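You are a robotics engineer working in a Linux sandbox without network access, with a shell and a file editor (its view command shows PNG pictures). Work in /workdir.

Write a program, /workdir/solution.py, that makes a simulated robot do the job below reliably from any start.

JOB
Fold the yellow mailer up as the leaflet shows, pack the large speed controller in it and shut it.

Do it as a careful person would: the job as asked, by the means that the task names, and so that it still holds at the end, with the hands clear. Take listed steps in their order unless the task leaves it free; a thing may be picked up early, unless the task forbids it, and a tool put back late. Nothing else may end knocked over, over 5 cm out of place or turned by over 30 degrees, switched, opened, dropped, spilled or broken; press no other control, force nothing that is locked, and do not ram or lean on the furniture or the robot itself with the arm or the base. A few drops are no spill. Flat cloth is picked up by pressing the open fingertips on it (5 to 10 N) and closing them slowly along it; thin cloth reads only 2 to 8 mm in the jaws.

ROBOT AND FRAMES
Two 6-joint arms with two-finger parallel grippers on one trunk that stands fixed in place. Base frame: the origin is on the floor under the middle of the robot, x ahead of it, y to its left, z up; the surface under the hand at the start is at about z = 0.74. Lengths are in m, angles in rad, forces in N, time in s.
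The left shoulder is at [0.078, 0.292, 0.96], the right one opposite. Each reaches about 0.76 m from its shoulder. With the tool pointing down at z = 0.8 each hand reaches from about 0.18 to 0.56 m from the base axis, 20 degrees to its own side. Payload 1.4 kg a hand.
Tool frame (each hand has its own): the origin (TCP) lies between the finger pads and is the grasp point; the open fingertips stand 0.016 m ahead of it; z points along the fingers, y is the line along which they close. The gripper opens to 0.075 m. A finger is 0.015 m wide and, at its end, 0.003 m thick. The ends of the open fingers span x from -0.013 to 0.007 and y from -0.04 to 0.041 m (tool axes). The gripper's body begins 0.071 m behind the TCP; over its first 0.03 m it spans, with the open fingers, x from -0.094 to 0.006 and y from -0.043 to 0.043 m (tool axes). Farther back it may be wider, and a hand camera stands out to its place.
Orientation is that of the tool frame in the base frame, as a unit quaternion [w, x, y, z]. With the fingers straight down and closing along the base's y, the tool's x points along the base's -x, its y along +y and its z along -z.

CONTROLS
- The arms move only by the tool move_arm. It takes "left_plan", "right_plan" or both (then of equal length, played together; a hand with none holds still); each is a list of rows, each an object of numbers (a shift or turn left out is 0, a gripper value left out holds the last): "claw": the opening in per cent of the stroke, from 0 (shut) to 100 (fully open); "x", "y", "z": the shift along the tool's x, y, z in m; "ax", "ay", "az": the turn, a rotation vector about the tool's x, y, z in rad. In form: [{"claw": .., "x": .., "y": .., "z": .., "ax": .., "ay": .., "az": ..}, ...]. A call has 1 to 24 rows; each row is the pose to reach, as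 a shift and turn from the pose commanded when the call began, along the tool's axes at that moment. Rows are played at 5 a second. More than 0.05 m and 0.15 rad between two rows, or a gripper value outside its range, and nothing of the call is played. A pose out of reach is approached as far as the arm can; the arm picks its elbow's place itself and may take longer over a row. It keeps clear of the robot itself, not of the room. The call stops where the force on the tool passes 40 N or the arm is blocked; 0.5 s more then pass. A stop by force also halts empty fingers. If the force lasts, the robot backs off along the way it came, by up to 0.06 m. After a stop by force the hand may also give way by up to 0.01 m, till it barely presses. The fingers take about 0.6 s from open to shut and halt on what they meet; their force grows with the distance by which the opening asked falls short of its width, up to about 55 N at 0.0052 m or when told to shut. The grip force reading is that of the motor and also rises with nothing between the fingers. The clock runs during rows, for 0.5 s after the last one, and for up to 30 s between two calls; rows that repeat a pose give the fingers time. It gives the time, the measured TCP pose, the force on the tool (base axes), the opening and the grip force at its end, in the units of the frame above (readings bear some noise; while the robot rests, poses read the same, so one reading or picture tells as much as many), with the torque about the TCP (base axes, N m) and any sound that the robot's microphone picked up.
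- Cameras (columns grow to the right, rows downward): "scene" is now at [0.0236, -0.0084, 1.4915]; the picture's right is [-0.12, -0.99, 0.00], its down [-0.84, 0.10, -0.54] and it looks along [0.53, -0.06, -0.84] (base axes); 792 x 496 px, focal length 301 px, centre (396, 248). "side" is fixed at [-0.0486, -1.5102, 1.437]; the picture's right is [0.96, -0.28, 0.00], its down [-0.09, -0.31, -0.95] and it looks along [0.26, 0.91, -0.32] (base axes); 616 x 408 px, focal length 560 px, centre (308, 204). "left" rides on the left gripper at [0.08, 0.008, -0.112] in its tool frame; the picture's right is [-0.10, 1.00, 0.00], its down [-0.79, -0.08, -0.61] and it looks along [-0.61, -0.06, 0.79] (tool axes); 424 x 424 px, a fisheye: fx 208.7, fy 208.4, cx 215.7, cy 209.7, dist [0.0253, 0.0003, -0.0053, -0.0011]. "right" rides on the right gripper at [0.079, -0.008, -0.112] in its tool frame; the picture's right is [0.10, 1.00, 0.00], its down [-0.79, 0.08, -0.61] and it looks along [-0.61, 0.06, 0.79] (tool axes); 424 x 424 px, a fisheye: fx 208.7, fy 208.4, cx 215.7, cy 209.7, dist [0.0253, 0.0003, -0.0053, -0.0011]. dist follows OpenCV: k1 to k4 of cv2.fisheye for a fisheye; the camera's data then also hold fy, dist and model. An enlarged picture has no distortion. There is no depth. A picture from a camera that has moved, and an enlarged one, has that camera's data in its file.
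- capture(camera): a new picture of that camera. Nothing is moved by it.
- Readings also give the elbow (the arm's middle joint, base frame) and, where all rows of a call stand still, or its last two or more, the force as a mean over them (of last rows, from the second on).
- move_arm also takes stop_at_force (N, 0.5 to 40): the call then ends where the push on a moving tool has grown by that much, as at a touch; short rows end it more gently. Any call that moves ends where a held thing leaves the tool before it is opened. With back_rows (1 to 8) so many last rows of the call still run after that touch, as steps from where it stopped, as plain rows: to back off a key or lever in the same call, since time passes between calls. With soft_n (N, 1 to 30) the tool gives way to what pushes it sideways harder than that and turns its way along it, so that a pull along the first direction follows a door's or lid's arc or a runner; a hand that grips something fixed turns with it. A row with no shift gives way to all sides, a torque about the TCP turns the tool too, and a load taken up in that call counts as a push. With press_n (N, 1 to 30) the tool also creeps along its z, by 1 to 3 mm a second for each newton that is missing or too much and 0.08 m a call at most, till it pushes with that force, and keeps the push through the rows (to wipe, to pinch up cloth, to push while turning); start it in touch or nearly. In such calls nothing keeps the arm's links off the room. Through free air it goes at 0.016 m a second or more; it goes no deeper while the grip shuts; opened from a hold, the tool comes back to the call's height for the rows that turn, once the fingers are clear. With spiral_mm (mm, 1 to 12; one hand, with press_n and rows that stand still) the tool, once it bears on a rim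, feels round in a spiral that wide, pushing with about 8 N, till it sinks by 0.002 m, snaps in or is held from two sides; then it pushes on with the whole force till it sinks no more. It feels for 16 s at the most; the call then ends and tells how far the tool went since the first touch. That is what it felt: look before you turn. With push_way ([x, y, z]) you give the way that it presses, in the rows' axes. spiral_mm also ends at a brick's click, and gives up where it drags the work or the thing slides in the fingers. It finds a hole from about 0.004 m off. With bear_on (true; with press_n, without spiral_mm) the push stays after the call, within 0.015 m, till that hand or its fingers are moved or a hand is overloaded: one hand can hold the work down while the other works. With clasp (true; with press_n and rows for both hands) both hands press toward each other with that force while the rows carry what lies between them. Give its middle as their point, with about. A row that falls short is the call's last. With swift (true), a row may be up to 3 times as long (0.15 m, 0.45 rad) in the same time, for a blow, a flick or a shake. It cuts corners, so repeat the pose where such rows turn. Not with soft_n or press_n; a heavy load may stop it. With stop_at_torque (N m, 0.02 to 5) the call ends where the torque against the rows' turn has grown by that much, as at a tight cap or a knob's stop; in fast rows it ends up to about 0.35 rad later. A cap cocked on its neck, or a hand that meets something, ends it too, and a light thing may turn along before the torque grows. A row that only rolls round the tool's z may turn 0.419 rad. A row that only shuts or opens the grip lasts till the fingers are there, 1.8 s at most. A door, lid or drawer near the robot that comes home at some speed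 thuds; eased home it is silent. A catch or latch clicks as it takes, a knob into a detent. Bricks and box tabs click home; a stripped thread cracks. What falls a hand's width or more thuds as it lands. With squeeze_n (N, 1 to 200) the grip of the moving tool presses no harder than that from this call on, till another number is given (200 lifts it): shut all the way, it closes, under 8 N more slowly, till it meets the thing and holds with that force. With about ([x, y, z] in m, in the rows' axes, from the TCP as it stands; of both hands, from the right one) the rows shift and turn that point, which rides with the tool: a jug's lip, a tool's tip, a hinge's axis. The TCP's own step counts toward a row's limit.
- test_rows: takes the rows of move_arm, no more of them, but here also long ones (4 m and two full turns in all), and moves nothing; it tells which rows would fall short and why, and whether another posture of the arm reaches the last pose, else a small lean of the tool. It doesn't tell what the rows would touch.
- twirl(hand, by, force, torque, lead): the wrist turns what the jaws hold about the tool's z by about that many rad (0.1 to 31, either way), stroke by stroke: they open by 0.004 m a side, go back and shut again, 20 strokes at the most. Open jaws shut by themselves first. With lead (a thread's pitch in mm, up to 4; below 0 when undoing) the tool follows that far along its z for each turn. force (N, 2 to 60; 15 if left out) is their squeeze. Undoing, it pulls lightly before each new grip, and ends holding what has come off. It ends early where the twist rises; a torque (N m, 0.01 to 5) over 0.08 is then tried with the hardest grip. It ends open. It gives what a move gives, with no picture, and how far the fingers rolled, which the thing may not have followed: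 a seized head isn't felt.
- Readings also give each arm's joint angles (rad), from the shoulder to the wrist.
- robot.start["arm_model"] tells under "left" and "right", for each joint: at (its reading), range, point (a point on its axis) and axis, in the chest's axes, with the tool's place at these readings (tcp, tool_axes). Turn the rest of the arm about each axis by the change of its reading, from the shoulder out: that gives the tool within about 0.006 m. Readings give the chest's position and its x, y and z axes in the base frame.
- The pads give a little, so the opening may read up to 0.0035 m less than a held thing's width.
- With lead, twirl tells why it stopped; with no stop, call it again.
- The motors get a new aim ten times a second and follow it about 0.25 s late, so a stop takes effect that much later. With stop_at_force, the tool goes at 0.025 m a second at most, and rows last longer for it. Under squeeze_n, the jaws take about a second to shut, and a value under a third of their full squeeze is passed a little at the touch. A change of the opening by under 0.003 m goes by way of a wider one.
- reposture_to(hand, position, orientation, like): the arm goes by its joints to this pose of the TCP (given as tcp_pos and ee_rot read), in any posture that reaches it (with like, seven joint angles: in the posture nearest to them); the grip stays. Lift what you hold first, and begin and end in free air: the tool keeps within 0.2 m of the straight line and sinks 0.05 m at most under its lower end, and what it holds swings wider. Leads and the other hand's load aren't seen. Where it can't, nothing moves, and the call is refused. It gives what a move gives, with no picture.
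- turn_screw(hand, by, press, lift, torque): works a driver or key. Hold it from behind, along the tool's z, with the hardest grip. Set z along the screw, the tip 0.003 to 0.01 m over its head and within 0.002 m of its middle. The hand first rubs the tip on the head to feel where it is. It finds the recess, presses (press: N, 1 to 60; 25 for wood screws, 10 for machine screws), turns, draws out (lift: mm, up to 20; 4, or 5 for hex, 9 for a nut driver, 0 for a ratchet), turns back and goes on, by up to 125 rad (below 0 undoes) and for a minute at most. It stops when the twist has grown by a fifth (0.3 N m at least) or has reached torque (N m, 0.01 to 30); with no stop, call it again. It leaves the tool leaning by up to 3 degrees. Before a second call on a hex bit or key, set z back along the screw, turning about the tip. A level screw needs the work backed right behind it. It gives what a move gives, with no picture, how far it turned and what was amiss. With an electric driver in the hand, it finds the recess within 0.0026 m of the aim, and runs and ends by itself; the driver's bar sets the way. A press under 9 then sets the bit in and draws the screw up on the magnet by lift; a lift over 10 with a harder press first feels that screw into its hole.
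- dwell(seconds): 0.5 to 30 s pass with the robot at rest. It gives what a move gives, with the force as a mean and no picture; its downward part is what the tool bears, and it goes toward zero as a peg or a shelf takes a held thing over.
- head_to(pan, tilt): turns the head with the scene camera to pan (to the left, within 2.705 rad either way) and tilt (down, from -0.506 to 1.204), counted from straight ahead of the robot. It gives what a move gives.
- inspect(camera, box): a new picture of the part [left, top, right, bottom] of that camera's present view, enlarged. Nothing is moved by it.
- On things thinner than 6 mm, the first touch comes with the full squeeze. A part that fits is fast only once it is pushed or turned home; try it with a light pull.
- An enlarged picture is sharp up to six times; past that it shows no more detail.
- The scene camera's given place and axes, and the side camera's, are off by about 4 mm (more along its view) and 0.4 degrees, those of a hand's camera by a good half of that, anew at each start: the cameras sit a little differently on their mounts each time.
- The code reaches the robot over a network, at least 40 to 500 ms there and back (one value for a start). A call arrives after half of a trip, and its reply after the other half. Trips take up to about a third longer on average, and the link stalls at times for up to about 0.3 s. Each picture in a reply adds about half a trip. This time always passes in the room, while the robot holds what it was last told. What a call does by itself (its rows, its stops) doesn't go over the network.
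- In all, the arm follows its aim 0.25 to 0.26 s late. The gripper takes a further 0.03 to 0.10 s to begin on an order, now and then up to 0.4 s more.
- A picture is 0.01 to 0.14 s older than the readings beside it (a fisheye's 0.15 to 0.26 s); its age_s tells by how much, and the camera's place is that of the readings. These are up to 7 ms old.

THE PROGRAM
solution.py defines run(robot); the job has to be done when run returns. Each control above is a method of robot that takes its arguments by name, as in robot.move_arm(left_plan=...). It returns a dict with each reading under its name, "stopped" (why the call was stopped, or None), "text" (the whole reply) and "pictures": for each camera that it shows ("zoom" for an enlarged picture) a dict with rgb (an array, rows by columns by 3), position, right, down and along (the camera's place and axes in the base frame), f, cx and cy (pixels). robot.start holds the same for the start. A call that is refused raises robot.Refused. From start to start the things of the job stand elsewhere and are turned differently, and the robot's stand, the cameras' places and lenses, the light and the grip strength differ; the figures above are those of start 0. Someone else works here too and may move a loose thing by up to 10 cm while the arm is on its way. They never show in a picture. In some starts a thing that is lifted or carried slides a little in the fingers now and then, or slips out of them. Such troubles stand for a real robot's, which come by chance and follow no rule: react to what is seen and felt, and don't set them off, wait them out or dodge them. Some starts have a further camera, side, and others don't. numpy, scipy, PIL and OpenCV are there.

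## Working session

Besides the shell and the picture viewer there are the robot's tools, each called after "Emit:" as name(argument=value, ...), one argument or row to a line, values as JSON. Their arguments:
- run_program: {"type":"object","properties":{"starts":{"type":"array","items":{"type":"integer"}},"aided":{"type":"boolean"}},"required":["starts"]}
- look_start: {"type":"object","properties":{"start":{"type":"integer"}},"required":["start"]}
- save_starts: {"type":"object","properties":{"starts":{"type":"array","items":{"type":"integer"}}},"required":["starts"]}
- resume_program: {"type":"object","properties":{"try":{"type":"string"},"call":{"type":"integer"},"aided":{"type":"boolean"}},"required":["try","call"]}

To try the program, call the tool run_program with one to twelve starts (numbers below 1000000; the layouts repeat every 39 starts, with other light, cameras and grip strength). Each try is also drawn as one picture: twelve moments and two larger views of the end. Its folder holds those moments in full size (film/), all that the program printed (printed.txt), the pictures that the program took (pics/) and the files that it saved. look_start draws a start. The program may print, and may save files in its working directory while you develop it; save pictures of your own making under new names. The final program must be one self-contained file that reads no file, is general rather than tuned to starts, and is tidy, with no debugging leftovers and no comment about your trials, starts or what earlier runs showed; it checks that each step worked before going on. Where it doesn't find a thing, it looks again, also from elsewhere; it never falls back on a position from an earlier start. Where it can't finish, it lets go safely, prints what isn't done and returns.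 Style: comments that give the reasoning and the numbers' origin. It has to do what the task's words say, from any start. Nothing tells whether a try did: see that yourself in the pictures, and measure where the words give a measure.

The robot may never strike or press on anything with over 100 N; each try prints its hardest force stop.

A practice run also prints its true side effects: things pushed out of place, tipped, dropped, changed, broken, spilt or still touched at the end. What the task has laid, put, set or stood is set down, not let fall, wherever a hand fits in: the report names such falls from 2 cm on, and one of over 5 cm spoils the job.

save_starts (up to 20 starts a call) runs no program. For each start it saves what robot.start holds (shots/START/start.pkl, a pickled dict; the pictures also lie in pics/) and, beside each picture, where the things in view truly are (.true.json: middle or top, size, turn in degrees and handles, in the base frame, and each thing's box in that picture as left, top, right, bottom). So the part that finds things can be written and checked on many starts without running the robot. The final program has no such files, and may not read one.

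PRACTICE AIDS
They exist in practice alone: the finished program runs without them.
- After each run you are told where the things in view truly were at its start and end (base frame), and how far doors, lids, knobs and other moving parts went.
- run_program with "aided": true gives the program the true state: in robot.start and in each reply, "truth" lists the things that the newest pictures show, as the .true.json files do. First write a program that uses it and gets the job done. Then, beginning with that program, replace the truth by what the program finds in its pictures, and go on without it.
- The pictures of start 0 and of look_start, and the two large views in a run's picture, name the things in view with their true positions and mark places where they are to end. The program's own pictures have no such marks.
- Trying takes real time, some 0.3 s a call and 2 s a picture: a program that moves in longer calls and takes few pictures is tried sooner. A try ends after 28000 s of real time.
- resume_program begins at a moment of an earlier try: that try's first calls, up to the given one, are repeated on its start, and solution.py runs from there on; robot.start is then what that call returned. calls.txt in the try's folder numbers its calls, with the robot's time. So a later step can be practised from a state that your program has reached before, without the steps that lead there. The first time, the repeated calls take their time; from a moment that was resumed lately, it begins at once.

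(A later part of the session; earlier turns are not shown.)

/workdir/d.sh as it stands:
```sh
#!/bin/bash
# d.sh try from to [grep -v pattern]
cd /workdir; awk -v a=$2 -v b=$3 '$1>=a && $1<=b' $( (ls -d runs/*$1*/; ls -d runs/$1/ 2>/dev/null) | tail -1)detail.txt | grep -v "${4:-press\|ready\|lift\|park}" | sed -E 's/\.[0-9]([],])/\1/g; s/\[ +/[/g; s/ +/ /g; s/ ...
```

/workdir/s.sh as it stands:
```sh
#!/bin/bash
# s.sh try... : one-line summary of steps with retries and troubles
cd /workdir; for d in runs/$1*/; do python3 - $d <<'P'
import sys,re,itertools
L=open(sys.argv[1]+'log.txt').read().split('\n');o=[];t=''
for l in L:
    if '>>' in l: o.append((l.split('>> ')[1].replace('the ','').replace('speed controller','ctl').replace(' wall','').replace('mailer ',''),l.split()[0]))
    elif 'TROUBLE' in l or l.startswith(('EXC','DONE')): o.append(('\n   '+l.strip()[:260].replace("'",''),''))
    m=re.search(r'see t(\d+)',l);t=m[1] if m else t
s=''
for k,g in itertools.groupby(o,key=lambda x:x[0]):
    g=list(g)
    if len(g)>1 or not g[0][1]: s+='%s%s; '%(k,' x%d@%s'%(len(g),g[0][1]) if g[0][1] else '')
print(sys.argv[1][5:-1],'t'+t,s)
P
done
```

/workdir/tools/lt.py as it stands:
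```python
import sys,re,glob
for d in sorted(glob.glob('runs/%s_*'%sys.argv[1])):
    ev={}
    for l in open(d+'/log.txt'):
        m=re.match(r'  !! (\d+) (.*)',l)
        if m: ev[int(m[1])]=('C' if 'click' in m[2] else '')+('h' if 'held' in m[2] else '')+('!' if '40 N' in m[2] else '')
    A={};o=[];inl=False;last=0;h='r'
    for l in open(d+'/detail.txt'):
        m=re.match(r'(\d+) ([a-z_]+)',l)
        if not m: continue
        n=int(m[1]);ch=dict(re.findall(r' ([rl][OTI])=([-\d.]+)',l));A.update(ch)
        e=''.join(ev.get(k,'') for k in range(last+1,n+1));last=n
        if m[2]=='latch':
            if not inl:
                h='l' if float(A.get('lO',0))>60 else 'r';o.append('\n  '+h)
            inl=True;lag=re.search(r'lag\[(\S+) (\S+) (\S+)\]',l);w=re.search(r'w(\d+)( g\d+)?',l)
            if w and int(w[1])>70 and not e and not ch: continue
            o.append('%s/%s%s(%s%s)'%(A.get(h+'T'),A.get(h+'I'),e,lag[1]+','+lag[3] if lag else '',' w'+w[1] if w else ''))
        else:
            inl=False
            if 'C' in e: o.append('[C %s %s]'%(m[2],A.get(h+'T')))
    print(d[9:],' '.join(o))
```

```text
truly, at the start (base frame, m): yellow mailer middle [0.444, 0.002, 0.741], turned -110.0 degrees; large speed controller middle [0.657, -0.182, 0.758], turned 132.0 degrees; yellow mailer inside top [0.448, 0.001, 0.743], turned -110.0 degrees; yellow mailer front wall middle [0.372, 0.029, 0.741], turned to 0.0 degrees (shut 90.0, open 0.0); yellow mailer left front ear middle [0.408, 0.125, 0.741], turned to -0.0 degrees (shut 90.0, open 0.0); yellow mailer right front ear middle [0.337, -0.067, 0.741], turned to -0.0 degrees (shut 90.0, open 0.0); yellow mailer right inner wall middle [0.385, -0.156, 0.741], turned to -0.0 degrees (shut 90.0, open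 0.0); yellow mailer right wall top middle [0.395, -0.129, 0.741], turned to -0.0 degrees (shut 90.0, open 0.0); yellow mailer right outer wall middle [0.406, -0.101, 0.741], turned to -0.0 degrees (shut 90.0, open 0.0); yellow mailer left outer wall middle [0.483, 0.105, 0.741], turned to -0.0 degrees (shut 90.0, open 0.0); yellow mailer left wall top middle [0.493, 0.133, 0.741], turned to -0.0 degrees (shut 90.0, open 0.0); yellow mailer right back ear middle [0.48, -0.12, 0.741], turned to 0.0 degrees (shut 90.0, open 0.0); yellow mailer left inner wall middle [0.503, 0.16, 0.741], turned to -0.0 degrees (shut 90.0, open 0.0); red plug middle [0.362, -0.351, 0.746], turned 0.0 degrees; yellow mailer back wall middle [0.518, -0.025, 0.741], turned to -0.0 degrees (shut 90.0, open 0.0); orange plug middle [0.417, -0.348, 0.746], turned 0.0 degrees
truly, at the end (base frame, m): yellow mailer middle [0.395, 0.065, 0.741], turned -82.0 degrees; large speed controller middle [0.402, 0.065, 0.761], turned 97.0 degrees; yellow mailer inside top [0.399, 0.066, 0.743], turned -82.0 degrees; red plug middle [0.362, -0.351, 0.746], turned 0.0 degrees; red lead middle [0.365, -0.465, 0.743]; orange plug middle [0.417, -0.348, 0.746], turned 0.0 degrees; orange lead middle [0.42, -0.465, 0.743]; blue plug middle [0.472, -0.348, 0.746], turned 0.0 degrees; yellow mailer left wall top middle [0.385, 0.145, 0.795], turned to 85.2 degrees (shut 90.0, open 0.0); red plug middle [0.362, -0.579, 0.746], turned -180.0 degrees; blue lead middle [0.475, -0.465, 0.743]; yellow mailer left front ear middle [0.353, 0.14, 0.769], turned to 89.4 degrees (shut 90.0, open 0.0); yellow mailer left outer wall middle [0.384, 0.148, 0.768], turned to 89.5 degrees (shut 90.0, open 0.0); yellow mailer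 left inner wall middle [0.385, 0.141, 0.769], turned to 94.0 degrees (shut 90.0, open 0.0); yellow mailer left lid wing middle [0.386, 0.135, 0.773], turned to 94.9 degrees (shut 90.0, open 0.0); orange plug middle [0.417, -0.581, 0.746], turned -180.0 degrees
truly, parts that move: yellow mailer front wall turns from 90 (shut) to 0 (open) degrees: 0 at the start, 0 to 146.8 on the way, 83.4 at the end; yellow mailer left front ear turns from 90 (shut) to 0 (open) degrees: -0 at the start, -27.9 to 152.5 on the way, 89.4 at the end; yellow mailer right front ear turns from 90 (shut) to 0 (open) degrees: -0 at the start, -27.9 to 149.9 on the way, 89.4 at the end; yellow mailer right inner wall turns from 90 (shut) to 0 (open) degrees: -0 at the start, -0.1 to 109.1 on the way, 93.8 at the end; yellow mailer right wall top turns from 90 (shut) to 0 (open) degrees: -0 at the start, -3.6 to 98.8 on the way, 85.4 at the end; yellow mailer right outer wall turns from 90 (shut) to 0 (open) degrees: -0 at the start, -1.6 to 90.5 on the way, 89.5 at the end; yellow mailer left outer wall turns from 90 (shut) to 0 (open) degrees: -0 at the start, -1.6 to 90.5 on the way, 89.5 at the end; yellow mailer left wall top turns from 90 (shut) to 0 (open) degrees: -0 at the start, -3.2 to 98.3 on the way, 85.2 at the end

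start 78: the program ran to its end; ended at 1176 s after 498 calls; force stops 0; side effects: none; picture: runs/106_start78/film.png
truly, at the start (base frame, m): yellow mailer middle [0.349, 0.117, 0.741], turned -29.0 degrees; large speed controller middle [0.391, -0.152, 0.758], turned 13.0 degrees; yellow mailer inside top [0.351, 0.121, 0.743], turned -29.0 degrees; yellow mailer left outer wall middle [0.254, 0.171, 0.741], turned to -0.0 degrees (shut 90.0, open 0.0); yellow mailer left back ear middle [0.298, 0.234, 0.741], turned to 0.0 degrees (shut 90.0, open 0.0); yellow mailer left wall top middle [0.228, 0.186, 0.741], turned to -0.0 degrees (shut 90.0, open 0.0); yellow mailer left inner wall middle [0.202, 0.2, 0.741], turned to -0.0 degrees (shut 90.0, open 0.0); yellow mailer right front ear middle [0.401, 0.0, 0.741], turned to -0.0 degrees (shut 90.0, open 0.0); yellow mailer left front ear middle [0.223, 0.101, 0.741], turned to -0.0 degrees (shut 90.0, open 0.0); yellow mailer back wall middle [0.388, 0.185, 0.741], turned to -0.0 degrees (shut 90.0, open 0.0); yellow mailer front wall middle [0.311, 0.05, 0.741], turned to 0.0 degrees (shut 90.0, open 0.0); yellow mailer left lid wing middle [0.346, 0.297, 0.741], turned to 0.0 degrees (shut 90.0, open 0.0); yellow mailer lid middle [0.425, 0.252, 0.741], turned to -0.0 degrees (shut 90.0, open 0.0); blue plug middle [0.322, -0.349, 0.746], turned 0.0 degrees; orange plug middle [0.267, -0.349, 0.746], turned 0.0 degrees; yellow mailer right outer wall middle [0.445, 0.063, 0.741], turned to -0.0 degrees (shut 90.0, open 0.0)
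truly, at the end (base frame, m): yellow mailer middle [0.402, 0.053, 0.741], turned -82.0 degrees; large speed controller middle [0.417, 0.047, 0.761], turned 5.0 degrees; yellow mailer inside top [0.406, 0.054, 0.743], turned -82.0 degrees; orange plug middle [0.267, -0.349, 0.746], turned 0.0 degrees; blue plug middle [0.322, -0.349, 0.746], turned 0.0 degrees; red plug middle [0.212, -0.351, 0.746], turned 0.0 degrees; orange lead middle [0.27, -0.465, 0.743]; blue lead middle [0.325, -0.465, 0.743]; red lead middle [0.215, -0.465, 0.743]; orange plug middle [0.267, -0.581, 0.746], turned 180.0 degrees; blue plug middle [0.322, -0.581, 0.746], turned 180.0 degrees; red plug middle [0.212, -0.579, 0.746], turned 180.0 degrees; yellow mailer left wall top middle [0.391, 0.133, 0.795], turned to 85.4 degrees (shut 90.0, open 0.0); yellow mailer left front ear middle [0.361, 0.128, 0.767], turned to 89.4 degrees (shut 90.0, open 0.0); yellow mailer left outer wall middle [0.39, 0.136, 0.768], turned to 89.5 degrees (shut 90.0, open 0.0); yellow mailer left inner wall middle [0.391, 0.129, 0.769], turned to 93.8 degrees (shut 90.0, open 0.0)
truly, parts that move: yellow mailer left outer wall turns from 90 (shut) to 0 (open) degrees: -0 at the start, -1.1 to 90.5 on the way, 89.5 at the end; yellow mailer left back ear turns from 90 (shut) to 0 (open) degrees: 0 at the start, -23.5 to 154.3 on the way, 89.4 at the end; yellow mailer left wall top turns from 90 (shut) to 0 (open) degrees: -0 at the start, -2.6 to 98 on the way, 85.4 at the end; yellow mailer left inner wall turns from 90 (shut) to 0 (open) degrees: -0 at the start, -0 to 106.9 on the way, 93.8 at the end; yellow mailer right front ear turns from 90 (shut) to 0 (open) degrees: -0 at the start, -27.9 to 149.1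 on the way, 89.4 at the end; yellow mailer left front ear turns from 90 (shut) to 0 (open) degrees: -0 at the start, -27.9 to 150.1 on the way, 89.4 at the end; yellow mailer back wall turns from 90 (shut) to 0 (open) degrees: -0 at the start, -0 to 146.5 on the way, 91.4 at the end; yellow mailer front wall turns from 90 (shut) to 0 (open) degrees: 0 at the start, -0.2 to 146.8 on the way, 89 at the end

start 86: the program ran to its end; ended at 1202 s after 527 calls; force stops 0; side effects: none; picture: runs/106_start86/film.png
truly, at the start (base frame, m): yellow mailer middle [0.416, 0.102, 0.741], turned 126.0 degrees; large speed controller middle [0.479, -0.162, 0.758], turned 62.0 degrees; yellow mailer inside top [0.412, 0.1, 0.743], turned 126.0 degrees; orange lead middle [0.27, -0.465, 0.743]; blue lead middle [0.325, -0.465, 0.743]; red lead middle [0.215, -0.465, 0.743]; yellow mailer right back ear middle [0.294, 0.141, 0.741], turned to 0.0 degrees (shut 90.0, open 0.0); orange plug middle [0.267, -0.349, 0.746], turned 0.0 degrees; blue plug middle [0.322, -0.349, 0.746], turned 0.0 degrees; yellow mailer right outer wall middle [0.351, 0.192, 0.741], turned to -0.0 degrees (shut 90.0, open 0.0); yellow mailer right wall top middle [0.334, 0.216, 0.741], turned to -0.0 degrees (shut 90.0, open 0.0); red plug middle [0.212, -0.351, 0.746], turned 0.0 degrees; yellow mailer right inner wall middle [0.317, 0.239, 0.741], turned to -0.0 degrees (shut 90.0, open 0.0); yellow mailer right lid wing middle [0.236, 0.086, 0.741], turned to 0.0 degrees (shut 90.0, open 0.0); orange plug middle [0.267, -0.581, 0.746], turned 180.0 degrees; blue plug middle [0.322, -0.581, 0.746], turned 180.0 degrees
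truly, at the end (base frame, m): yellow mailer middle [0.388, 0.066, 0.741], turned -82.0 degrees; large speed controller middle [0.395, 0.064, 0.761], turned 10.0 degrees; yellow mailer inside top [0.392, 0.067, 0.743], turned -82.0 degrees; orange plug middle [0.267, -0.349, 0.746], turned 0.0 degrees; blue plug middle [0.322, -0.349, 0.746], turned 0.0 degrees; red plug middle [0.212, -0.351, 0.746], turned 0.0 degrees; orange lead middle [0.27, -0.465, 0.743]; red lead middle [0.215, -0.465, 0.743]; blue lead middle [0.325, -0.465, 0.743]; orange plug middle [0.267, -0.581, 0.746], turned 180.0 degrees; blue plug middle [0.322, -0.581, 0.746], turned 180.0 degrees; red plug middle [0.212, -0.579, 0.746], turned 180.0 degrees; yellow mailer left wall top middle [0.377, 0.146, 0.795], turned to 85.3 degrees (shut 90.0, open 0.0); yellow mailer left front ear middle [0.348, 0.142, 0.767], turned to 89.4 degrees (shut 90.0, open 0.0); yellow mailer left outer wall middle [0.377, 0.149, 0.768], turned to 89.5 degrees (shut 90.0, open 0.0); yellow mailer left inner wall middle [0.378, 0.142, 0.769], turned to 93.9 degrees (shut 90.0, open 0.0)
truly, parts that move: yellow mailer right back ear turns from 90 (shut) to 0 (open) degrees: 0 at the start, -38.6 to 152.1 on the way, 89.4 at the end; yellow mailer right outer wall turns from 90 (shut) to 0 (open) degrees: -0 at the start, -1.3 to 90.5 on the way, 89.5 at the end; yellow mailer right wall top turns from 90 (shut) to 0 (open) degrees: -0 at the start, -3.4 to 98.2 on the way, 85.3 at the end; yellow mailer right inner wall turns from 90 (shut) to 0 (open) degrees: -0 at the start, -0 to 108.9 on the way, 93.9 at the end; yellow mailer right lid wing turns from 90 (shut) to 0 (open) degrees: 0 at the start, 0 to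 169.9 on the way, 93.2 at the end; yellow mailer right front ear turns from 90 (shut) to 0 (open) degrees: -0 at the start, -28.5 to 146.6 on the way, 89.4 at the end; yellow mailer front wall turns from 90 (shut) to 0 (open) degrees: 0 at the start, 0 to 147.1 on the way, 88.9 at the end; yellow mailer left outer wall turns from 90 (shut) to 0 (open) degrees: -0 at the start, -1.1 to 90.5 on the way, 89.5 at the end

start 81: the program ran to its end; ended at 1191 s after 514 calls; force stops 0; side effects: none; picture: runs/106_start81/film.png
truly, at the start (base frame, m): yellow mailer middle [0.339, -0.043, 0.741], turned -18.0 degrees; large speed controller middle [0.458, -0.22, 0.758], turned -89.0 degrees; yellow mailer inside top [0.341, -0.039, 0.743], turned -18.0 degrees; yellow mailer left back ear middle [0.266, 0.061, 0.741], turned to 0.0 degrees (shut 90.0, open 0.0); yellow mailer left outer wall middle [0.235, -0.009, 0.741], turned to -0.0 degrees (shut 90.0, open 0.0); yellow mailer left wall top middle [0.206, 0.0, 0.741], turned to -0.0 degrees (shut 90.0, open 0.0); yellow mailer left lid wing middle [0.301, 0.133, 0.741], turned to 0.0 degrees (shut 90.0, open 0.0); yellow mailer back wall middle [0.363, 0.031, 0.741], turned to -0.0 degrees (shut 90.0, open 0.0); yellow mailer left inner wall middle [0.179, 0.009, 0.741], turned to -0.0 degrees (shut 90.0, open 0.0); yellow mailer lid middle [0.387, 0.104, 0.741], turned to -0.0 degrees (shut 90.0, open 0.0); yellow mailer left front ear middle [0.218, -0.084, 0.741], turned to -0.0 degrees (shut 90.0, open 0.0); yellow mailer front wall middle [0.315, -0.117, 0.741], turned to 0.0 degrees (shut 90.0, open 0.0); yellow mailer tuck flap middle [0.409, 0.173, 0.741], turned to -0.0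 degrees (shut 90.0, open 0.0); blue plug middle [0.322, -0.349, 0.746], turned 0.0 degrees; yellow mailer right front ear middle [0.413, -0.148, 0.741], turned to -0.0 degrees (shut 90.0, open 0.0); orange plug middle [0.267, -0.349, 0.746], turned 0.0 degrees
truly, at the end (base frame, m): yellow mailer middle [0.394, 0.074, 0.741], turned -84.0 degrees; large speed controller middle [0.407, 0.079, 0.761], turned -84.0 degrees; yellow mailer inside top [0.398, 0.075, 0.743], turned -84.0 degrees; orange plug middle [0.267, -0.349, 0.746], turned 0.0 degrees; blue plug middle [0.322, -0.349, 0.746], turned 0.0 degrees; red plug middle [0.212, -0.351, 0.746], turned 0.0 degrees; orange lead middle [0.27, -0.465, 0.743]; blue lead middle [0.325, -0.465, 0.743]; red lead middle [0.215, -0.465, 0.743]; yellow mailer left wall top middle [0.385, 0.154, 0.795], turned to 85.8 degrees (shut 90.0, open 0.0); orange plug middle [0.267, -0.581, 0.746], turned 180.0 degrees; blue plug middle [0.322, -0.581, 0.746], turned 180.0 degrees; red plug middle [0.212, -0.579, 0.746], turned 180.0 degrees; yellow mailer left front ear middle [0.356, 0.151, 0.767], turned to 89.4 degrees (shut 90.0, open 0.0); yellow mailer left outer wall middle [0.385, 0.157, 0.768], turned to 89.5 degrees (shut 90.0, open 0.0); yellow mailer left inner wall middle [0.385, 0.15, 0.769], turned to 93.4 degrees (shut 90.0, open 0.0)
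truly, parts that move: yellow mailer left back ear turns from 90 (shut) to 0 (open) degrees: 0 at the start, -26.1 to 151.3 on the way, 89.4 at the end; yellow mailer left outer wall turns from 90 (shut) to 0 (open) degrees: -0 at the start, -1 to 90.5 on the way, 89.5 at the end; yellow mailer left wall top turns from 90 (shut) to 0 (open) degrees: -0 at the start, -2.5 to 98.3 on the way, 85.8 at the end; yellow mailer left lid wing turns from 90 (shut) to 0 (open) degrees: 0 at the start, 0 to 165.1 on the way, 94.2 at the end; yellow mailer back wall turns from 90 (shut) to 0 (open) degrees: -0 at the start, -0.1 to 147.4 on the way, 91.4 at the end; yellow mailer left inner wall turns from 90 (shut) to 0 (open) degrees: -0 at the start, -0.1 to 107.1 on the way, 93.4 at the end; yellow mailer lid turns from 90 (shut) to 0 (open) degrees: -0 at the start, -3.2 to 91.2 on the way, 91.2 at the end; yellow mailer left front ear turns from 90 (shut) to 0 (open) degrees: -0 at the start, -27.9 to 151.2 on the way, 89.4 at the end

start 83: the program ran to its end; ended at 1261 s after 537 calls; force stops 0; side effects: none; picture: runs/106_start83/film.png
truly, at the start (base frame, m): yellow mailer middle [0.3, 0.037, 0.741], turned -80.0 degrees; large speed controller middle [0.527, -0.154, 0.758], turned 86.0 degrees; yellow mailer inside top [0.304, 0.038, 0.743], turned -80.0 degrees; orange plug middle [0.317, -0.531, 0.746], turned 180.0 degrees; blue plug middle [0.372, -0.531, 0.746], turned 180.0 degrees; red plug middle [0.262, -0.529, 0.746], turned 180.0 degrees; orange lead middle [0.32, -0.415, 0.743]; red lead middle [0.265, -0.415, 0.743]; blue lead middle [0.375, -0.415, 0.743]; yellow mailer left outer wall middle [0.281, 0.146, 0.741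], turned to -0.0 degrees (shut 90.0, open 0.0); yellow mailer left wall top middle [0.276, 0.175, 0.741], turned to -0.0 degrees (shut 90.0, open 0.0); yellow mailer left back ear middle [0.358, 0.151, 0.741], turned to 0.0 degrees (shut 90.0, open 0.0); yellow mailer left inner wall middle [0.271, 0.204, 0.741], turned to -0.0 degrees (shut 90.0, open 0.0); yellow mailer left front ear middle [0.207, 0.125, 0.741], turned to -0.0 degrees (shut 90.0, open 0.0); yellow mailer back wall middle [0.377, 0.051, 0.741], turned to -0.0 degrees (shut 90.0, open 0.0); yellow mailer left lid wing middle [0.437, 0.153, 0.741], turned to 0.0 degrees (shut 90.0, open 0.0)
truly, at the end (base frame, m): yellow mailer middle [0.4, 0.062, 0.741], turned -81.0 degrees; large speed controller middle [0.407, 0.06, 0.761], turned 100.0 degrees; yellow mailer inside top [0.404, 0.063, 0.743], turned -81.0 degrees; red lead middle [0.265, -0.415, 0.743]; orange lead middle [0.32, -0.415, 0.743]; red plug middle [0.262, -0.301, 0.746], turned 0.0 degrees; orange plug middle [0.317, -0.299, 0.746], turned 0.0 degrees; blue lead middle [0.375, -0.415, 0.743]; blue plug middle [0.372, -0.299, 0.746], turned 0.0 degrees; red plug middle [0.262, -0.529, 0.746], turned 180.0 degrees; orange plug middle [0.317, -0.531, 0.746], turned 180.0 degrees; blue plug middle [0.372, -0.531, 0.746], turned 180.0 degrees; yellow mailer left wall top middle [0.387, 0.141, 0.795], turned to 85.6 degrees (shut 90.0, open 0.0); yellow mailer left front ear middle [0.358, 0.137, 0.767], turned to 89.4 degrees (shut 90.0, open 0.0); yellow mailer left outer wall middle [0.387, 0.145, 0.768], turned to 89.5 degrees (shut 90.0, open 0.0); yellow mailer left inner wall middle [0.388, 0.138, 0.769], turned to 93.6 degrees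 (shut 90.0, open 0.0)
truly, parts that move: yellow mailer left outer wall turns from 90 (shut) to 0 (open) degrees: -0 at the start, -1.1 to 90.5 on the way, 89.5 at the end; yellow mailer left wall top turns from 90 (shut) to 0 (open) degrees: -0 at the start, -2.7 to 99.2 on the way, 85.6 at the end; yellow mailer left back ear turns from 90 (shut) to 0 (open) degrees: 0 at the start, -16.4 to 152.6 on the way, 89.4 at the end; yellow mailer left inner wall turns from 90 (shut) to 0 (open) degrees: -0 at the start, -0 to 108.2 on the way, 93.6 at the end; yellow mailer left front ear turns from 90 (shut) to 0 (open) degrees: -0 at the start, -34.4 to 151.2 on the way, 89.4 at the end; yellow mailer back wall turns from 90 (shut) to 0 (open) degrees: -0 at the start, -0 to 143.6 on the way, 91.4 at the end; yellow mailer left lid wing turns from 90 (shut) to 0 (open) degrees: 0 at the start, 0 to 164.2 on the way, 93.4 at the end; yellow mailer lid turns from 90 (shut) to 0 (open) degrees: -0 at the start, -5.5 to 91.3 on the way, 91.2 at the end

start 85: the program ran to its end; ended at 1314 s after 528 calls; force stops 0; side effects: none; picture: runs/106_start85/film.png
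truly, at the start (base frame, m): yellow mailer middle [0.386, 0.234, 0.741], turned 4.0 degrees; large speed controller middle [0.467, -0.082, 0.758], turned -104.0 degrees; yellow mailer inside top [0.385, 0.238, 0.743], turned 4.0 degrees; orange plug middle [0.317, -0.431, 0.746], turned 180.0 degrees; red plug middle [0.262, -0.429, 0.746], turned 180.0 degrees; orange lead middle [0.32, -0.315, 0.743]; yellow mailer lid middle [0.376, 0.388, 0.741], turned to -0.0 degrees (shut 90.0, open 0.0); red lead middle [0.265, -0.315, 0.743]; yellow mailer back wall middle [0.381, 0.312, 0.741], turned to -0.0 degrees (shut 90.0, open 0.0); blue plug middle [0.372, -0.431, 0.746], turned 180.0 degrees; blue lead middle [0.375, -0.315, 0.743]; yellow mailer left lid wing middle [0.285, 0.383, 0.741], turned to 0.0 degrees (shut 90.0, open 0.0); yellow mailer tuck flap middle [0.371, 0.46, 0.741], turned to -0.0 degrees (shut 90.0, open 0.0); yellow mailer left back ear middle [0.279, 0.303, 0.741], turned to 0.0 degrees (shut 90.0, open 0.0); yellow mailer right lid wing middle [0.467, 0.394, 0.741], turned to 0.0 degrees (shut 90.0, open 0.0); yellow mailer right back ear middle [0.483, 0.317, 0.741], turned to 0.0 degrees (shut 90.0, open 0.0)
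truly, at the end (base frame, m): yellow mailer middle [0.393, 0.064, 0.741], turned -83.0 degrees; large speed controller middle [0.401, 0.06, 0.761], turned -170.0 degrees; yellow mailer inside top [0.397, 0.064, 0.743], turned -83.0 degrees; red plug middle [0.262, -0.429, 0.746], turned 180.0 degrees; orange plug middle [0.317, -0.431, 0.746], turned 180.0 degrees; red lead middle [0.265, -0.315, 0.743]; orange lead middle [0.32, -0.315, 0.743]; blue plug middle [0.372, -0.431, 0.746], turned 180.0 degrees; blue lead middle [0.375, -0.315, 0.743]; red plug middle [0.262, -0.201, 0.746], turned 0.0 degrees; orange plug middle [0.317, -0.199, 0.746], turned 0.0 degrees; blue plug middle [0.372, -0.199, 0.746], turned 0.0 degrees; yellow mailer left wall top middle [0.383, 0.144, 0.795], turned to 85.5 degrees (shut 90.0, open 0.0); yellow mailer left front ear middle [0.352, 0.14, 0.768], turned to 89.4 degrees (shut 90.0, open 0.0); yellow mailer left outer wall middle [0.382, 0.147, 0.768], turned to 89.5 degrees (shut 90.0, open 0.0); yellow mailer left inner wall middle [0.383, 0.14, 0.769], turned to 93.7 degrees (shut 90.0, open 0.0)
truly, parts that move: yellow mailer lid turns from 90 (shut) to 0 (open) degrees: -0 at the start, -4.7 to 91.2 on the way, 91.1 at the end; yellow mailer back wall turns from 90 (shut) to 0 (open) degrees: -0 at the start, -0 to 146.4 on the way, 91.4 at the end; yellow mailer left lid wing turns from 90 (shut) to 0 (open) degrees: 0 at the start, 0 to 165.3 on the way, 94.4 at the end; yellow mailer tuck flap turns from 90 (shut) to 0 (open) degrees: -0 at the start, -5.8 to 117.6 on the way, 88.3 at the end; yellow mailer left back ear turns from 90 (shut) to 0 (open) degrees: 0 at the start, -23.4 to 151.7 on the way, 89.4 at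 the end; yellow mailer right lid wing turns from 90 (shut) to 0 (open) degrees: 0 at the start, 0 to 166.5 on the way, 94.8 at the end; yellow mailer right back ear turns from 90 (shut) to 0 (open) degrees: 0 at the start, -23.4 to 151.7 on the way, 89.4 at the end; yellow mailer left outer wall turns from 90 (shut) to 0 (open) degrees: -0 at the start, -1.5 to 90.5 on the way, 89.5 at the end

start 87: the program ran to its end; ended at 1181 s after 502 calls; force stops 1, the hardest at 40 N; side effects: none; picture: runs/106_start87/film.png
truly, at the start (base frame, m): yellow mailer middle [0.369, 0.152, 0.741], turned -103.0 degrees; large speed controller middle [0.403, -0.091, 0.758], turned 120.0 degrees; yellow mailer inside top [0.373, 0.152, 0.743], turned -103.0 degrees; orange plug middle [0.367, -0.481, 0.746], turned 180.0 degrees; yellow mailer left wall top middle [0.401, 0.289, 0.741], turned to -0.0 degrees (shut 90.0, open 0.0); blue plug middle [0.422, -0.481, 0.746], turned 180.0 degrees; red plug middle [0.312, -0.479, 0.746], turned 180.0 degrees; yellow mailer left outer wall middle [0.394, 0.26, 0.741], turned to -0.0 degrees (shut 90.0, open 0.0); yellow mailer left inner wall middle [0.408, 0.317, 0.741], turned to -0.0 degrees (shut 90.0, open 0.0); yellow mailer left front ear middle [0.318, 0.27, 0.741], turned to -0.0 degrees (shut 90.0, open 0.0); orange lead middle [0.37, -0.365, 0.743]; red lead middle [0.315, -0.365, 0.743]; blue lead middle [0.425, -0.365, 0.743]; yellow mailer left back ear middle [0.467, 0.234, 0.741], turned to 0.0 degrees (shut 90.0, open 0.0); yellow mailer front wall middle [0.293, 0.17, 0.741], turned to 0.0 degrees (shut 90.0, open 0.0); yellow mailer back wall middle [0.445, 0.134, 0.741], turned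 to -0.0 degrees (shut 90.0, open 0.0)
truly, at the end (base frame, m): yellow mailer middle [0.421, 0.061, 0.741], turned -85.0 degrees; large speed controller middle [0.427, 0.059, 0.761], turned 97.0 degrees; yellow mailer inside top [0.425, 0.061, 0.743], turned -85.0 degrees; red lead middle [0.315, -0.365, 0.743]; orange lead middle [0.37, -0.365, 0.743]; red plug middle [0.312, -0.479, 0.746], turned 180.0 degrees; orange plug middle [0.367, -0.481, 0.746], turned 180.0 degrees; red plug middle [0.312, -0.251, 0.746], turned 0.0 degrees; blue lead middle [0.425, -0.365, 0.743]; orange plug middle [0.367, -0.249, 0.746], turned 0.0 degrees; blue plug middle [0.422, -0.481, 0.746], turned 180.0 degrees; blue plug middle [0.422, -0.249, 0.746], turned 0.0 degrees; yellow mailer left wall top middle [0.414, 0.141, 0.795], turned to 85.2 degrees (shut 90.0, open 0.0); yellow mailer left front ear middle [0.382, 0.138, 0.769], turned to 89.7 degrees (shut 90.0, open 0.0); yellow mailer left outer wall middle [0.414, 0.144, 0.768], turned to 89.5 degrees (shut 90.0, open 0.0); yellow mailer left inner wall middle [0.415, 0.137, 0.769], turned to 94.0 degrees (shut 90.0, open 0.0)
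truly, parts that move: yellow mailer left wall top turns from 90 (shut) to 0 (open) degrees: -0 at the start, -2.9 to 99 on the way, 85.2 at the end; yellow mailer left outer wall turns from 90 (shut) to 0 (open) degrees: -0 at the start, -1.2 to 90.5 on the way, 89.5 at the end; yellow mailer left inner wall turns from 90 (shut) to 0 (open) degrees: -0 at the start, -0 to 108.7 on the way, 94 at the end; yellow mailer left front ear turns from 90 (shut) to 0 (open) degrees: -0 at the start, -32 to 154.4 on the way, 89.7 at the end; yellow mailer left back ear turns from 90 (shut) to 0 (open) degrees: 0 at the start, -39.4 to 154.6 on the way, 89.4 at the end; yellow mailer front wall turns from 90 (shut) to 0 (open) degrees: 0 at the start, 0 to 147.8 on the way, 83.1 at the end; yellow mailer back wall turns from 90 (shut) to 0 (open) degrees: -0 at the start, -0 to 151.5 on the way, 91.3 at the end; yellow mailer lid turns from 90 (shut) to 0 (open) degrees: -0 at the start, -6.2 to 91.4 on the way, 91.3 at the end

start 94: the program ran to its end; ended at 1219 s after 455 calls; force stops 0; side effects: none; picture: runs/106_start94/film.png
truly, at the start (base frame, m): yellow mailer middle [0.453, 0.213, 0.741], turned -103.0 degrees; large speed controller middle [0.568, -0.142, 0.758], turned -18.0 degrees; yellow mailer inside top [0.457, 0.212, 0.743], turned -103.0 degrees; red lead middle [0.365, -0.415, 0.743]; orange lead middle [0.42, -0.415, 0.743]; yellow mailer front wall middle [0.377, 0.23, 0.741], turned to 0.0 degrees (shut 90.0, open 0.0); red plug middle [0.362, -0.529, 0.746], turned -180.0 degrees; yellow mailer right front ear middle [0.355, 0.131, 0.741], turned to -0.0 degrees (shut 90.0, open 0.0); orange plug middle [0.417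, -0.531, 0.746], turned -180.0 degrees; blue lead middle [0.475, -0.415, 0.743]; blue plug middle [0.472, -0.531, 0.746], turned -180.0 degrees; yellow mailer left front ear middle [0.402, 0.33, 0.741], turned to -0.0 degrees (shut 90.0, open 0.0); red plug middle [0.362, -0.301, 0.746], turned 0.0 degrees; yellow mailer right outer wall middle [0.428, 0.106, 0.741], turned to -0.0 degrees (shut 90.0, open 0.0); orange plug middle [0.417, -0.298, 0.746], turned 0.0 degrees; yellow mailer right wall top middle [0.421, 0.077, 0.741], turned to -0.0 degrees (shut 90.0, open 0.0)
truly, at the end (base frame, m): yellow mailer middle [0.404, 0.057, 0.741], turned -84.0 degrees; large speed controller middle [0.417, 0.056, 0.761], turned 8.0 degrees; yellow mailer inside top [0.408, 0.058, 0.743], turned -84.0 degrees; red lead middle [0.365, -0.415, 0.743]; red plug middle [0.362, -0.301, 0.746], turned 0.0 degrees; orange lead middle [0.42, -0.415, 0.743]; orange plug middle [0.417, -0.298, 0.746], turned 0.0 degrees; red plug middle [0.362, -0.529, 0.746], turned -180.0 degrees; orange plug middle [0.417, -0.531, 0.746], turned -180.0 degrees; blue lead middle [0.475, -0.415, 0.743]; blue plug middle [0.472, -0.298, 0.746], turned 0.0 degrees; yellow mailer left wall top middle [0.396, 0.137, 0.795], turned to 85.2 degrees (shut 90.0, open 0.0); yellow mailer left front ear middle [0.365, 0.134, 0.768], turned to 89.4 degrees (shut 90.0, open 0.0); yellow mailer left outer wall middle [0.396, 0.141, 0.768], turned to 89.5 degrees (shut 90.0, open 0.0); yellow mailer left inner wall middle [0.396, 0.133, 0.769], turned to 94.0 degrees (shut 90.0, open 0.0); blue plug middle [0.472, -0.531, 0.746], turned -180.0 degrees
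truly, parts that move: yellow mailer front wall turns from 90 (shut) to 0 (open) degrees: 0 at the start, 0 to 147.8 on the way, 85.8 at the end; yellow mailer right front ear turns from 90 (shut) to 0 (open) degrees: -0 at the start, -32.1 to 151.9 on the way, 89.4 at the end; yellow mailer left front ear turns from 90 (shut) to 0 (open) degrees: -0 at the start, -32.1 to 150.6 on the way, 89.4 at the end; yellow mailer right outer wall turns from 90 (shut) to 0 (open) degrees: -0 at the start, -1.6 to 90.5 on the way, 89.5 at the end; yellow mailer right wall top turns from 90 (shut) to 0 (open) degrees: -0 at the start, -3.7 to 98.7 on the way, 85.4 at the end; yellow mailer left wall top turns from 90 (shut) to 0 (open) degrees: -0 at the start, -2.9 to 98.2 on the way, 85.2 at the end; yellow mailer left outer wall turns from 90 (shut) to 0 (open) degrees: -0 at the start, -1.4 to 90.5 on the way, 89.5 at the end; yellow mailer left inner wall turns from 90 (shut) to 0 (open) degrees: -0 at the start, -0 to 108.5 on the way, 94 at the end

start 79: the program ran to its end; ended at 1231 s after 512 calls; force stops 0; side effects: none; picture: runs/106_start79/film.png
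truly, at the start (base frame, m): yellow mailer middle [0.332, 0.153, 0.741], turned -103.0 degrees; large speed controller middle [0.402, -0.118, 0.758], turned -2.0 degrees; yellow mailer inside top [0.336, 0.152, 0.743], turned -103.0 degrees; blue lead middle [0.375, -0.415, 0.743]; yellow mailer left outer wall middle [0.356, 0.26, 0.741], turned to -0.0 degrees (shut 90.0, open 0.0); orange lead middle [0.32, -0.415, 0.743]; yellow mailer left front ear middle [0.28, 0.269, 0.741], turned to -0.0 degrees (shut 90.0, open 0.0); blue plug middle [0.372, -0.531, 0.746], turned -180.0 degrees; yellow mailer left wall top middle [0.363, 0.289, 0.741], turned to -0.0 degrees (shut 90.0, open 0.0); orange plug middle [0.317, -0.531, 0.746], turned -180.0 degrees; yellow mailer front wall middle [0.256, 0.17, 0.741], turned to 0.0 degrees (shut 90.0, open 0.0); yellow mailer left inner wall middle [0.369, 0.317, 0.741], turned to -0.0 degrees (shut 90.0, open 0.0); yellow mailer left back ear middle [0.429, 0.235, 0.741], turned to 0.0 degrees (shut 90.0, open 0.0); red lead middle [0.265, -0.415, 0.743]; yellow mailer back wall middle [0.408, 0.135, 0.741], turned to -0.0 degrees (shut 90.0, open 0.0); red plug middle [0.262, -0.529, 0.746], turned -180.0 degrees
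truly, at the end (base frame, m): yellow mailer middle [0.405, 0.07, 0.741], turned -80.0 degrees; large speed controller middle [0.413, 0.071, 0.761], turned 10.0 degrees; yellow mailer inside top [0.409, 0.071, 0.743], turned -80.0 degrees; red lead middle [0.265, -0.415, 0.743]; orange lead middle [0.32, -0.415, 0.743]; red plug middle [0.262, -0.301, 0.746], turned 0.0 degrees; orange plug middle [0.317, -0.298, 0.746], turned 0.0 degrees; blue lead middle [0.375, -0.415, 0.743]; blue plug middle [0.372, -0.298, 0.746], turned 0.0 degrees; red plug middle [0.262, -0.529, 0.746], turned -180.0 degrees; orange plug middle [0.317, -0.531, 0.746], turned -180.0 degrees; blue plug middle [0.372, -0.531, 0.746], turned -180.0 degrees; yellow mailer left wall top middle [0.39, 0.149, 0.795], turned to 84.8 degrees (shut 90.0, open 0.0); yellow mailer left front ear middle [0.361, 0.143, 0.767], turned to 89.4 degrees (shut 90.0, open 0.0); yellow mailer left outer wall middle [0.39, 0.152, 0.768], turned to 89.5 degrees (shut 90.0, open 0.0); yellow mailer left inner wall middle [0.391, 0.145, 0.769], turned to 94.4 degrees (shut 90.0, open 0.0)
truly, parts that move: yellow mailer left outer wall turns from 90 (shut) to 0 (open) degrees: -0 at the start, -1.4 to 90.5 on the way, 89.5 at the end; yellow mailer left front ear turns from 90 (shut) to 0 (open) degrees: -0 at the start, -16.6 to 153.1 on the way, 89.4 at the end; yellow mailer left wall top turns from 90 (shut) to 0 (open) degrees: -0 at the start, -3.1 to 98.4 on the way, 84.8 at the end; yellow mailer front wall turns from 90 (shut) to 0 (open) degrees: 0 at the start, 0 to 142.1 on the way, 88.9 at the end; yellow mailer left inner wall turns from 90 (shut) to 0 (open) degrees: -0 at the start, -0 to 108.2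 on the way, 94.4 at the end; yellow mailer left back ear turns from 90 (shut) to 0 (open) degrees: 0 at the start, -22.3 to 151.4 on the way, 89.4 at the end; yellow mailer back wall turns from 90 (shut) to 0 (open) degrees: -0 at the start, -0 to 146 on the way, 91.4 at the end; yellow mailer lid turns from 90 (shut) to 0 (open) degrees: -0 at the start, -4.1 to 91.2 on the way, 91.1 at the end
```

```bash
cd /workdir; ./s.sh 106 | uniq | cut -c1-220 | awk 'NR<60'; python3 tools/lt.py 106 | sed 's/([^)]*)//g' | tr -d '\n' | sed 's/start/\nstart/g' | cut -c1-260
```

```text
106_start63 t598 pry up front x5@144; fold front x3@206; 
   EXC [(experiment, 2190), (do_job, 1998), (raise_front, 2109), (raise_front, 1536), (ensure, 2145), (ensure, 1147)] Failed(could not fold the front wall: it did not stay so); 
106_start71 t1224 pry up front x3@152; 
   DONE; 
106_start72 t1167 pry up front x4@158; 
   DONE; 
106_start73 t1204 
   TROUBLE [set_aside, move, follow, follow] Failed(stopped in row 9 (right hand): the held thing left the tool; t; pry up front x3@154; 
   DONE; 
106_start78 t1172 pry up front x5@158; 
   DONE; 
106_start79 t1227 pry up front x6@149; 
   DONE; 
106_start81 t1187 pry up front x4@154; 
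   DONE; 
106_start83 t1256 pry up front x7@160; 
   DONE; 
106_start85 t1309 slide into reach x3@51; pry up front x6@172; 
   DONE; 
106_start86 t1198 slide into reach x4@50; pry up front x4@186; 
   DONE; 
106_start87 t1176 pry up front x4@148; 
   TROUBLE [step, raise_side, move, follow, follow] Failed(stopped in row 6 (right hand): the force on the tool passed it; 
   DONE; 
106_start94 t1214 slide into reach x2@24; pry up front x3@136; 
   DONE; 

start63 
start71   r 99/48 71/105h 79/101 79/101C 79/100 79/100 79/100   l 99/48 71/103h 70/108 77/103 80/101C 80/100 80/100 80/100
start72   r 96/51 71/106h 80/100C 80/99 80/99 80/99   l 99/49 73/98 75/105 80/99C 81/98 81/98 81/98
start73   r 99/48 70/108h 69/109 76/104 79/102 79/102C 79/100 79/100 79/100   l 98/49 70/108h 70/109 74/106 77/103 79/102 79/102C 79/99 79/99 79/99
start78   r 98/49 71/106h 76/104 80/101C 80/100 80/100 80/100   l 98/50 72/103h 69/107 80/101C 80/100 80/100 80/100
start79   r 97/51 73/100h 70/105 70/109 79/102 80/101C 80/100 80/100 80/100   l 98/49 71/104h 70/108 76/104 78/102 80/101C 80/99 80/99 80/99
start81   r 97/49 72/102h 70/104 70/109 75/106 80/101C 80/100 80/100 80/100   l 98/51 70/107hh 80/101C 80/100 80/100 80/100
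start83   r 98/50 73/99 71/101 69/109 80/101Ch 80/100 80/100 80/100   l 99/48 73/99 70/103 77/103h 79/102 79/102 79/102C 79/100 79/100 79/100
start85   r 98/51 70/107h 78/102 79/102 79/101 79/101C 79/100 79/100 79/100   l 98/51 72/102h 70/109 77/103 79/101 80/100C 80/99 80/99 80/99
start86   r 98/49 75/97 70/109hh 75/105 79/102 80/101C 80/100 80/100 80/100   l 98/49 72/103h 70/108 75/105 78/103 79/101 80/100C 80/99 80/99 80/99
start87   r 99/48 74/98 70/104 78/102h 80/101Ch 80/100 80/100 80/100   l 99/47 74/97 71/101 69/109 78/102 80/101C 80/100 80/100 80/100
start94   r 99/49 73/101h 70/104 70/108 78/102 80/101C 80/100 80/100 80/100   l 98/51 72/101h 70/105 70/108 78/102 80/101C 80/100 80/100 80/100
```

```bash
cd /workdir && mkdir -p old/src_106 && cp src/*.py old/src_106/; grep -v "^  !!.*held\|>>" runs/106_start63/log.txt | cut -c1-130 | tail -11 | head -9; ./d.sh 106_start63 199 222 "ready\|lift\|park" | cut -c1-130; echo; n=$(grep "!!.*held" runs/106_start73/log.txt | head -1 | awk '{print $2}'); grep "ctl" runs/106_start73/log.txt | head -4; ./d.sh 106_start73 $((n-3)) $((n+4)) xxx | cut -c1-100; n=$(grep "!!.*40 N\|!!.*passed" runs/106_start87/log.txt | head -1 | awk '{print $2}'); ./d.sh 106_start87 $((n-5)) $((n+2)) xxx | cut -c1-130
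```

```text
144 see t318 0.348 0.065 -89.6 B=36 rI=5 ERR[-0. -0.] 0.4 t0 
156 see t345 0.349 0.065 -89.8 F=16 ERR[-0.3 -0.6] 0.2 t0 
168 see t374 0.347 0.064 -89.7 F=27 ERR[-0.1  0.1] 0.3 t0 
179 see t401 0.344 0.064 -89.5 F=44 ERR[-0.1 -0.4] -0.5 t0 
  !! 186 ['stopped (left hand): the force on the tool passed its limit at 40 N (the readings are from']
192 see t432 0.397 0.049 -91.9 lI=6 ERR[-0.4 -0.1] 0.1 t0 
206 see t464 0.435 0.045 -92.7 F=55 ERR[ 0.4 -0.5] 0.3 t0 
225 see t511 0.435 0.045 -92.8  ERR[0.1 0.2] 0.2 t0 
244 see t556 0.435 0.045 -92.8  ERR[-0. -0.] 0.2 t0 
199 pry457 lag[4 -2 2] L[-51,-58,5]f[-2,-5,7]w55 g1 m[-2,4,1] -2 t0 
201 pry460 lag[7 22 -4] L[-47,-13,7]f[-2,-9,11]w6 m[1,34,1] -1 t0 B=37 F=105
202 pry461 lag[7 12 -1] L[-47,-43,21]f[0,3,5]w74 m[-1,37,1] -1 t0 F=55
204 pry465 lag[7 3 28] L[-47,-56,127]f[3,5,0]w74 m[-1,38,1] -1 t0 
208 press093 lag[-2 -9 -7] R[48,12,43]f[4,-3,1] m[-3,0,1] lid=-0.0
209 press094 lag[-1 -14 -7] R[49,8,6]f[0,0,2] m[-3,0,1] 
210 press095 lag[-3 -5 -1] R[47,17,12]f[0,0,-1] m[-3,0,1] 
211 press095 lag[1 -5 -3] R[50,17,10]f[-2,4,-1] m[-3,0,1] 
212 press095 lag[-1 -2 0] R[48,19,12]f[0,-1,-2] m[-3,0,1] 
213 press096 lag[-1 -9 0] R[49,13,6]f[1,0,16] m[-3,0,1] 
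214 fold522 lag[6 -1 27] L[-36,-76,119]f[0,-1,1]w45 m[-3,0,1] 
215 fold523 lag[4 0 25] L[-38,-76,60]f[0,0,2]w45 m[-3,0,1] 
216 fold524 lag[-9 31 32] lag[0 -8 0] L[-51,29,67]f[-1,-5,1]w45 m[-3,0,1] 
217 crease495 lag[-17 31 26] L[-59,33,57]f[-1,-4,0]w45 m[-3,0,1] 
218 crease500 lag[-19 16 16] L[-61,19,47]f[0,1,1]w45 m[-3,0,1] 
220 crease502 lag[-1 14 35] L[-43,-8,80]f[1,5,-1]w45 m[-3,-1,1] 
221 fold529 lag[-3 7 33] L[-45,-45,79]f[0,3,-1]w45 m[-3,-1,1] 

6 ctl 0.671 -0.189 135 ([0.657, -0.182, 0.758], 132.0, 0)
40 ctl 0.631 -0.221 24 ([0.606, -0.211, 0.758], 116.0, 0)
49 ctl 0.622 -0.217 117 ([0.606, -0.211, 0.758], 116.0, 0)
60 ctl 0.622 -0.216 117 ([0.606, -0.211, 0.758], 116.0, 0)
30 pick_controller274 lag[2 -1 -1] R[115,254,9]f[0,0,1]w75 m[-1,-15,1] 1 t0 
32 pick_controller281 lag[5 -6 -10] R[118,249,17]f[-1,0,-4]w57 g32 m[-1,-15,1] 1 t0 
35 back_off129 lag[-1 2 -1] R[182,190,29]f[0,-2,0] m[-1,-15,1] 1 t0 
36 back_off129 lag[-1 1 1] R[211,139,96]f[-2,3,-2] m[-1,-15,1] 1 t0 
37 park084 lag[2 1 1] lag[1 0 0] m[-1,-15,1] 1 t0 
311 square_wall668 lag[0 0 -1] R[131,-79,66]f[-3,2,-2] m[-2,0,1] F=88
312 raise_side676 lag[1 0 -1] R[191,-29,55]f[-1,-3,1]w46 m[-2,0,1] 
313 raise_side678 lag[1 -4 0] R[192,-33,20]f[2,-2,7]w45 m[-2,0,1] 
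314 raise_side679 lag[0 0 0] R[191,-30,21]f[1,-1,1]w45 m[-2,0,1] 
317 back_off129 lag[4 0 2] L[-38,-18,5]f[-2,-1,1] R[249,-54,82]f[-1,0,-3]w75 m[-2,0,1] 
```

```bash
cd /workdir && sed -n '184,192p' runs/106_start63/calls.txt | cut -c1-60 | tr '\n' ';'; echo; ./d.sh 106_start63 180 198 xxx | cut -c1-130; grep -h "40 N\|force on the tool" runs/09[5-9]*/log.txt runs/10*/log.txt | grep '!!' | cut -c1-60 | sed 's/ *!! [0-9]* //' | sort | uniq -c; for f in runs/09[5-9]*/ runs/10*/; do for n in $(grep "!!.*force on the tool" $f/log.txt | awk '{print $2}'); do echo -n "$f $n: "; awk -v n=$n '$1<n' $f/detail.txt | tail -1 | cut -c1-100; done; done | sed 's/runs.//'
```

```text
184 414.8 s move_arm;185 416.4 s move_arm;186 417.4 s dwell;187 421.4 s move_arm;188 423.6 s move_arm;189 426.0 s move_arm;190 428.2 s move_arm;191 431.6 s move_arm;192 431.8 s inspect;
180 press093 lag[1 0 -1] L[-53,-60,68]f[-1,1,2]w75 m[-3,0,1] 1 t0 
181 press094 lag[2 -1 -1] L[-53,-61,8]f[0,0,2]w75 m[-3,0,1] 1 t0 
182 press095 lag[0 -1 -1] L[-54,-61,8]f[2,1,-3]w75 m[-3,0,1] 1 t0 
183 press095 lag[0 0 0] L[-55,-60,9]f[1,0,-2]w75 m[-3,0,1] 1 t0 
184 press096 lag[1 -1 2] L[-53,-61,4]f[-1,2,22]w75 m[-3,0,1] 1 t0 
185 pry457 lag[1 -5 1] L[-54,-61,3]f[-1,-4,25]w62 g6 m[-3,-3,1] 1 t0 
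187 pry460 lag[19 32 5] L[-36,-3,16]f[-2,-8,12]w55 m[15,51,1] -2 t0 B=35 F=62
188 pry461 lag[19 42 -5] L[-36,-13,18]f[1,3,3]w75 m[15,52,1] -2 t0 F=44
189 lift102 lag[1 15 32] L[-54,-40,70]f[-1,0,-3]w75 m[14,51,1] -2 t0 
190 pry465 lag[8 4 30] L[-47,-55,128]f[3,4,0]w75 m[14,51,1] -2 t0 
191 park084 lag[6 -9 41] m[14,51,1] -2 t0 
193 press093 lag[5 6 34] L[-50,-54,103]f[-1,-1,2]w75 m[-2,-1,1] 
194 press094 lag[1 10 37] L[-53,-50,46]f[0,1,2]w75 m[-2,-1,1] 
195 press095 lag[-1 10 34] L[-56,-50,43]f[1,0,2]w75 m[-2,2,1] -1 t0 F=39
196 press095 lag[-3 10 31] L[-57,-50,40]f[0,-1,2]w75 m[-3,3,1] -1 t0 F=37
197 press095 lag[-7 11 29] L[-61,-49,38]f[0,-1,1]w75 m[-3,4,1] -2 t0 
198 press096 lag[0 -3 4] L[-54,-63,6]f[0,1,1]w75 m[-2,5,1] -2 t0 
      1 ['stopped (left hand): the force on the tool passed
      2 ['stopped in row 1 (right hand): the force on the t
      1 ['stopped in row 10 (right hand): the force on the t
      1 ['stopped in row 12 (left hand): the force on the t
      5 ['stopped in row 16 (left hand): the force on the t
      1 ['stopped in row 16 (right hand): the force on the 
      2 ['stopped in row 2 (right hand): the force on the t
      1 ['stopped in row 3 (right hand): the force on the t
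      2 ['stopped in row 6 (right hand): the force on the t
      1 ['the left forearm leant on something, up to 15 N',
097_start0/ 324: 322 latch:1702 lag[ 0 -1  1] R[67.0,-19.4,16.3]f[4,-2,1]w36 g1 m[-2,-8,1] 1 t0 rI=79 rT=71
097_start0/ 335: 332 park:1078 lag[0 0 0] lag[ 0  0 -1]  m[352,-117,217] -4 t24 lO=-19
097_start40/ 190: 188 pry:1446 lag[ 2 -3 -1] L[-53.2,-68.6,1.9]f[1,-4,20]w64 g11 m[3,-6,1] -1 t0 B=36 rT=0.7
097_start66/ 335: 334 latch:1703 lag[-11  -1   8] L[-167.1,-31.9,105.9]f[1,4,0] R[69.4,-20.3,15.8]f[-1,-2,14]w9 g11 m[
097_start75/ 191: 189 pry:1446 lag[ 3 -4  0] L[-52.4,-72.0,2.8]f[1,-5,21]w66 g8 m[-2,-2,1] -1 t0 
098_start84/ 394: 393 latch:1711 lag[-4  4  5] R[75.5,-15.2,17.1]f[-1,2,12]w9 g26 m[-1,-4,1] 0 t0 
098_start93/ 306: 305 raise_side:1671 lag[ 0 -1  0] R[191.0,-30.9,20.8]f[1,-3,0]w45 g0 m[-1,6,1] -0 t0 
099_start96/ 355: 354 latch:1713 lag[-2  4  9] R[78.3,-15.1,17.7]f[0,0,16]w9 g32 m[-2,3,1] 1 t0 
100_start61/ 124: 122 pry:1450 lag[4 1 1] R[162.4,-24.4,3.3]f[5,-2,22]w66 g16 m[7,1,2] 0 t0 rT=0.9
100_start61/ 208: 206 pry:1450 lag[ 2 -2  1] L[-53.5,-66.8,3.4]f[1,-3,22]w61 g7 m[4,-2,1] 0 t0 F=31
100_start62/ 237: 235 pry:1450 lag[ 1 -5  0] L[-54.1,-70.4,2.6]f[1,-5,22]w64 g12 m[2,-4,1] 0 t0 
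100_start95/ 228: 226 pry:1450 lag[ 0 -4  1] L[-55.2,-68.1,3.5]f[-1,-4,24]w60 g7 m[-5,-2,1] -0 t0 F=29
101_start69/ 161: 159 pry:1456 lag[ 1 -3  1] L[-53.8,-72.8,3.4]f[-1,-4,23]w64 g11 m[0,-7,1] 0 t0 
101_start76/ 45: 43 press:1095 lag[2 1 1] lag[1 4 2] L[-97.7,75.5,6.5]f[0,-1,3] R[100.8,-71.1,8.2]f[3,2,8] m[-1,-1,2]
104_start78/ 393: 392 experiment:2195 lag[-8 -5  1] R[73.0,-24.4,17.0]f[-3,1,20]w9 g26 m[-3,1,1] 0 t0 rI=110 rT=70
106_start63/ 186: 185 pry:1457 lag[ 1 -5  1] L[-54.4,-61.2,3.6]f[-1,-4,25]w62 g6 m[-3,-3,1] 1 t0 
106_start87/ 315: 314 raise_side:1679 lag[0 0 0] R[191.5,-30.1,21.6]f[1,-1,1]w45 g0 m[-2,0,1] 0 t0 
```

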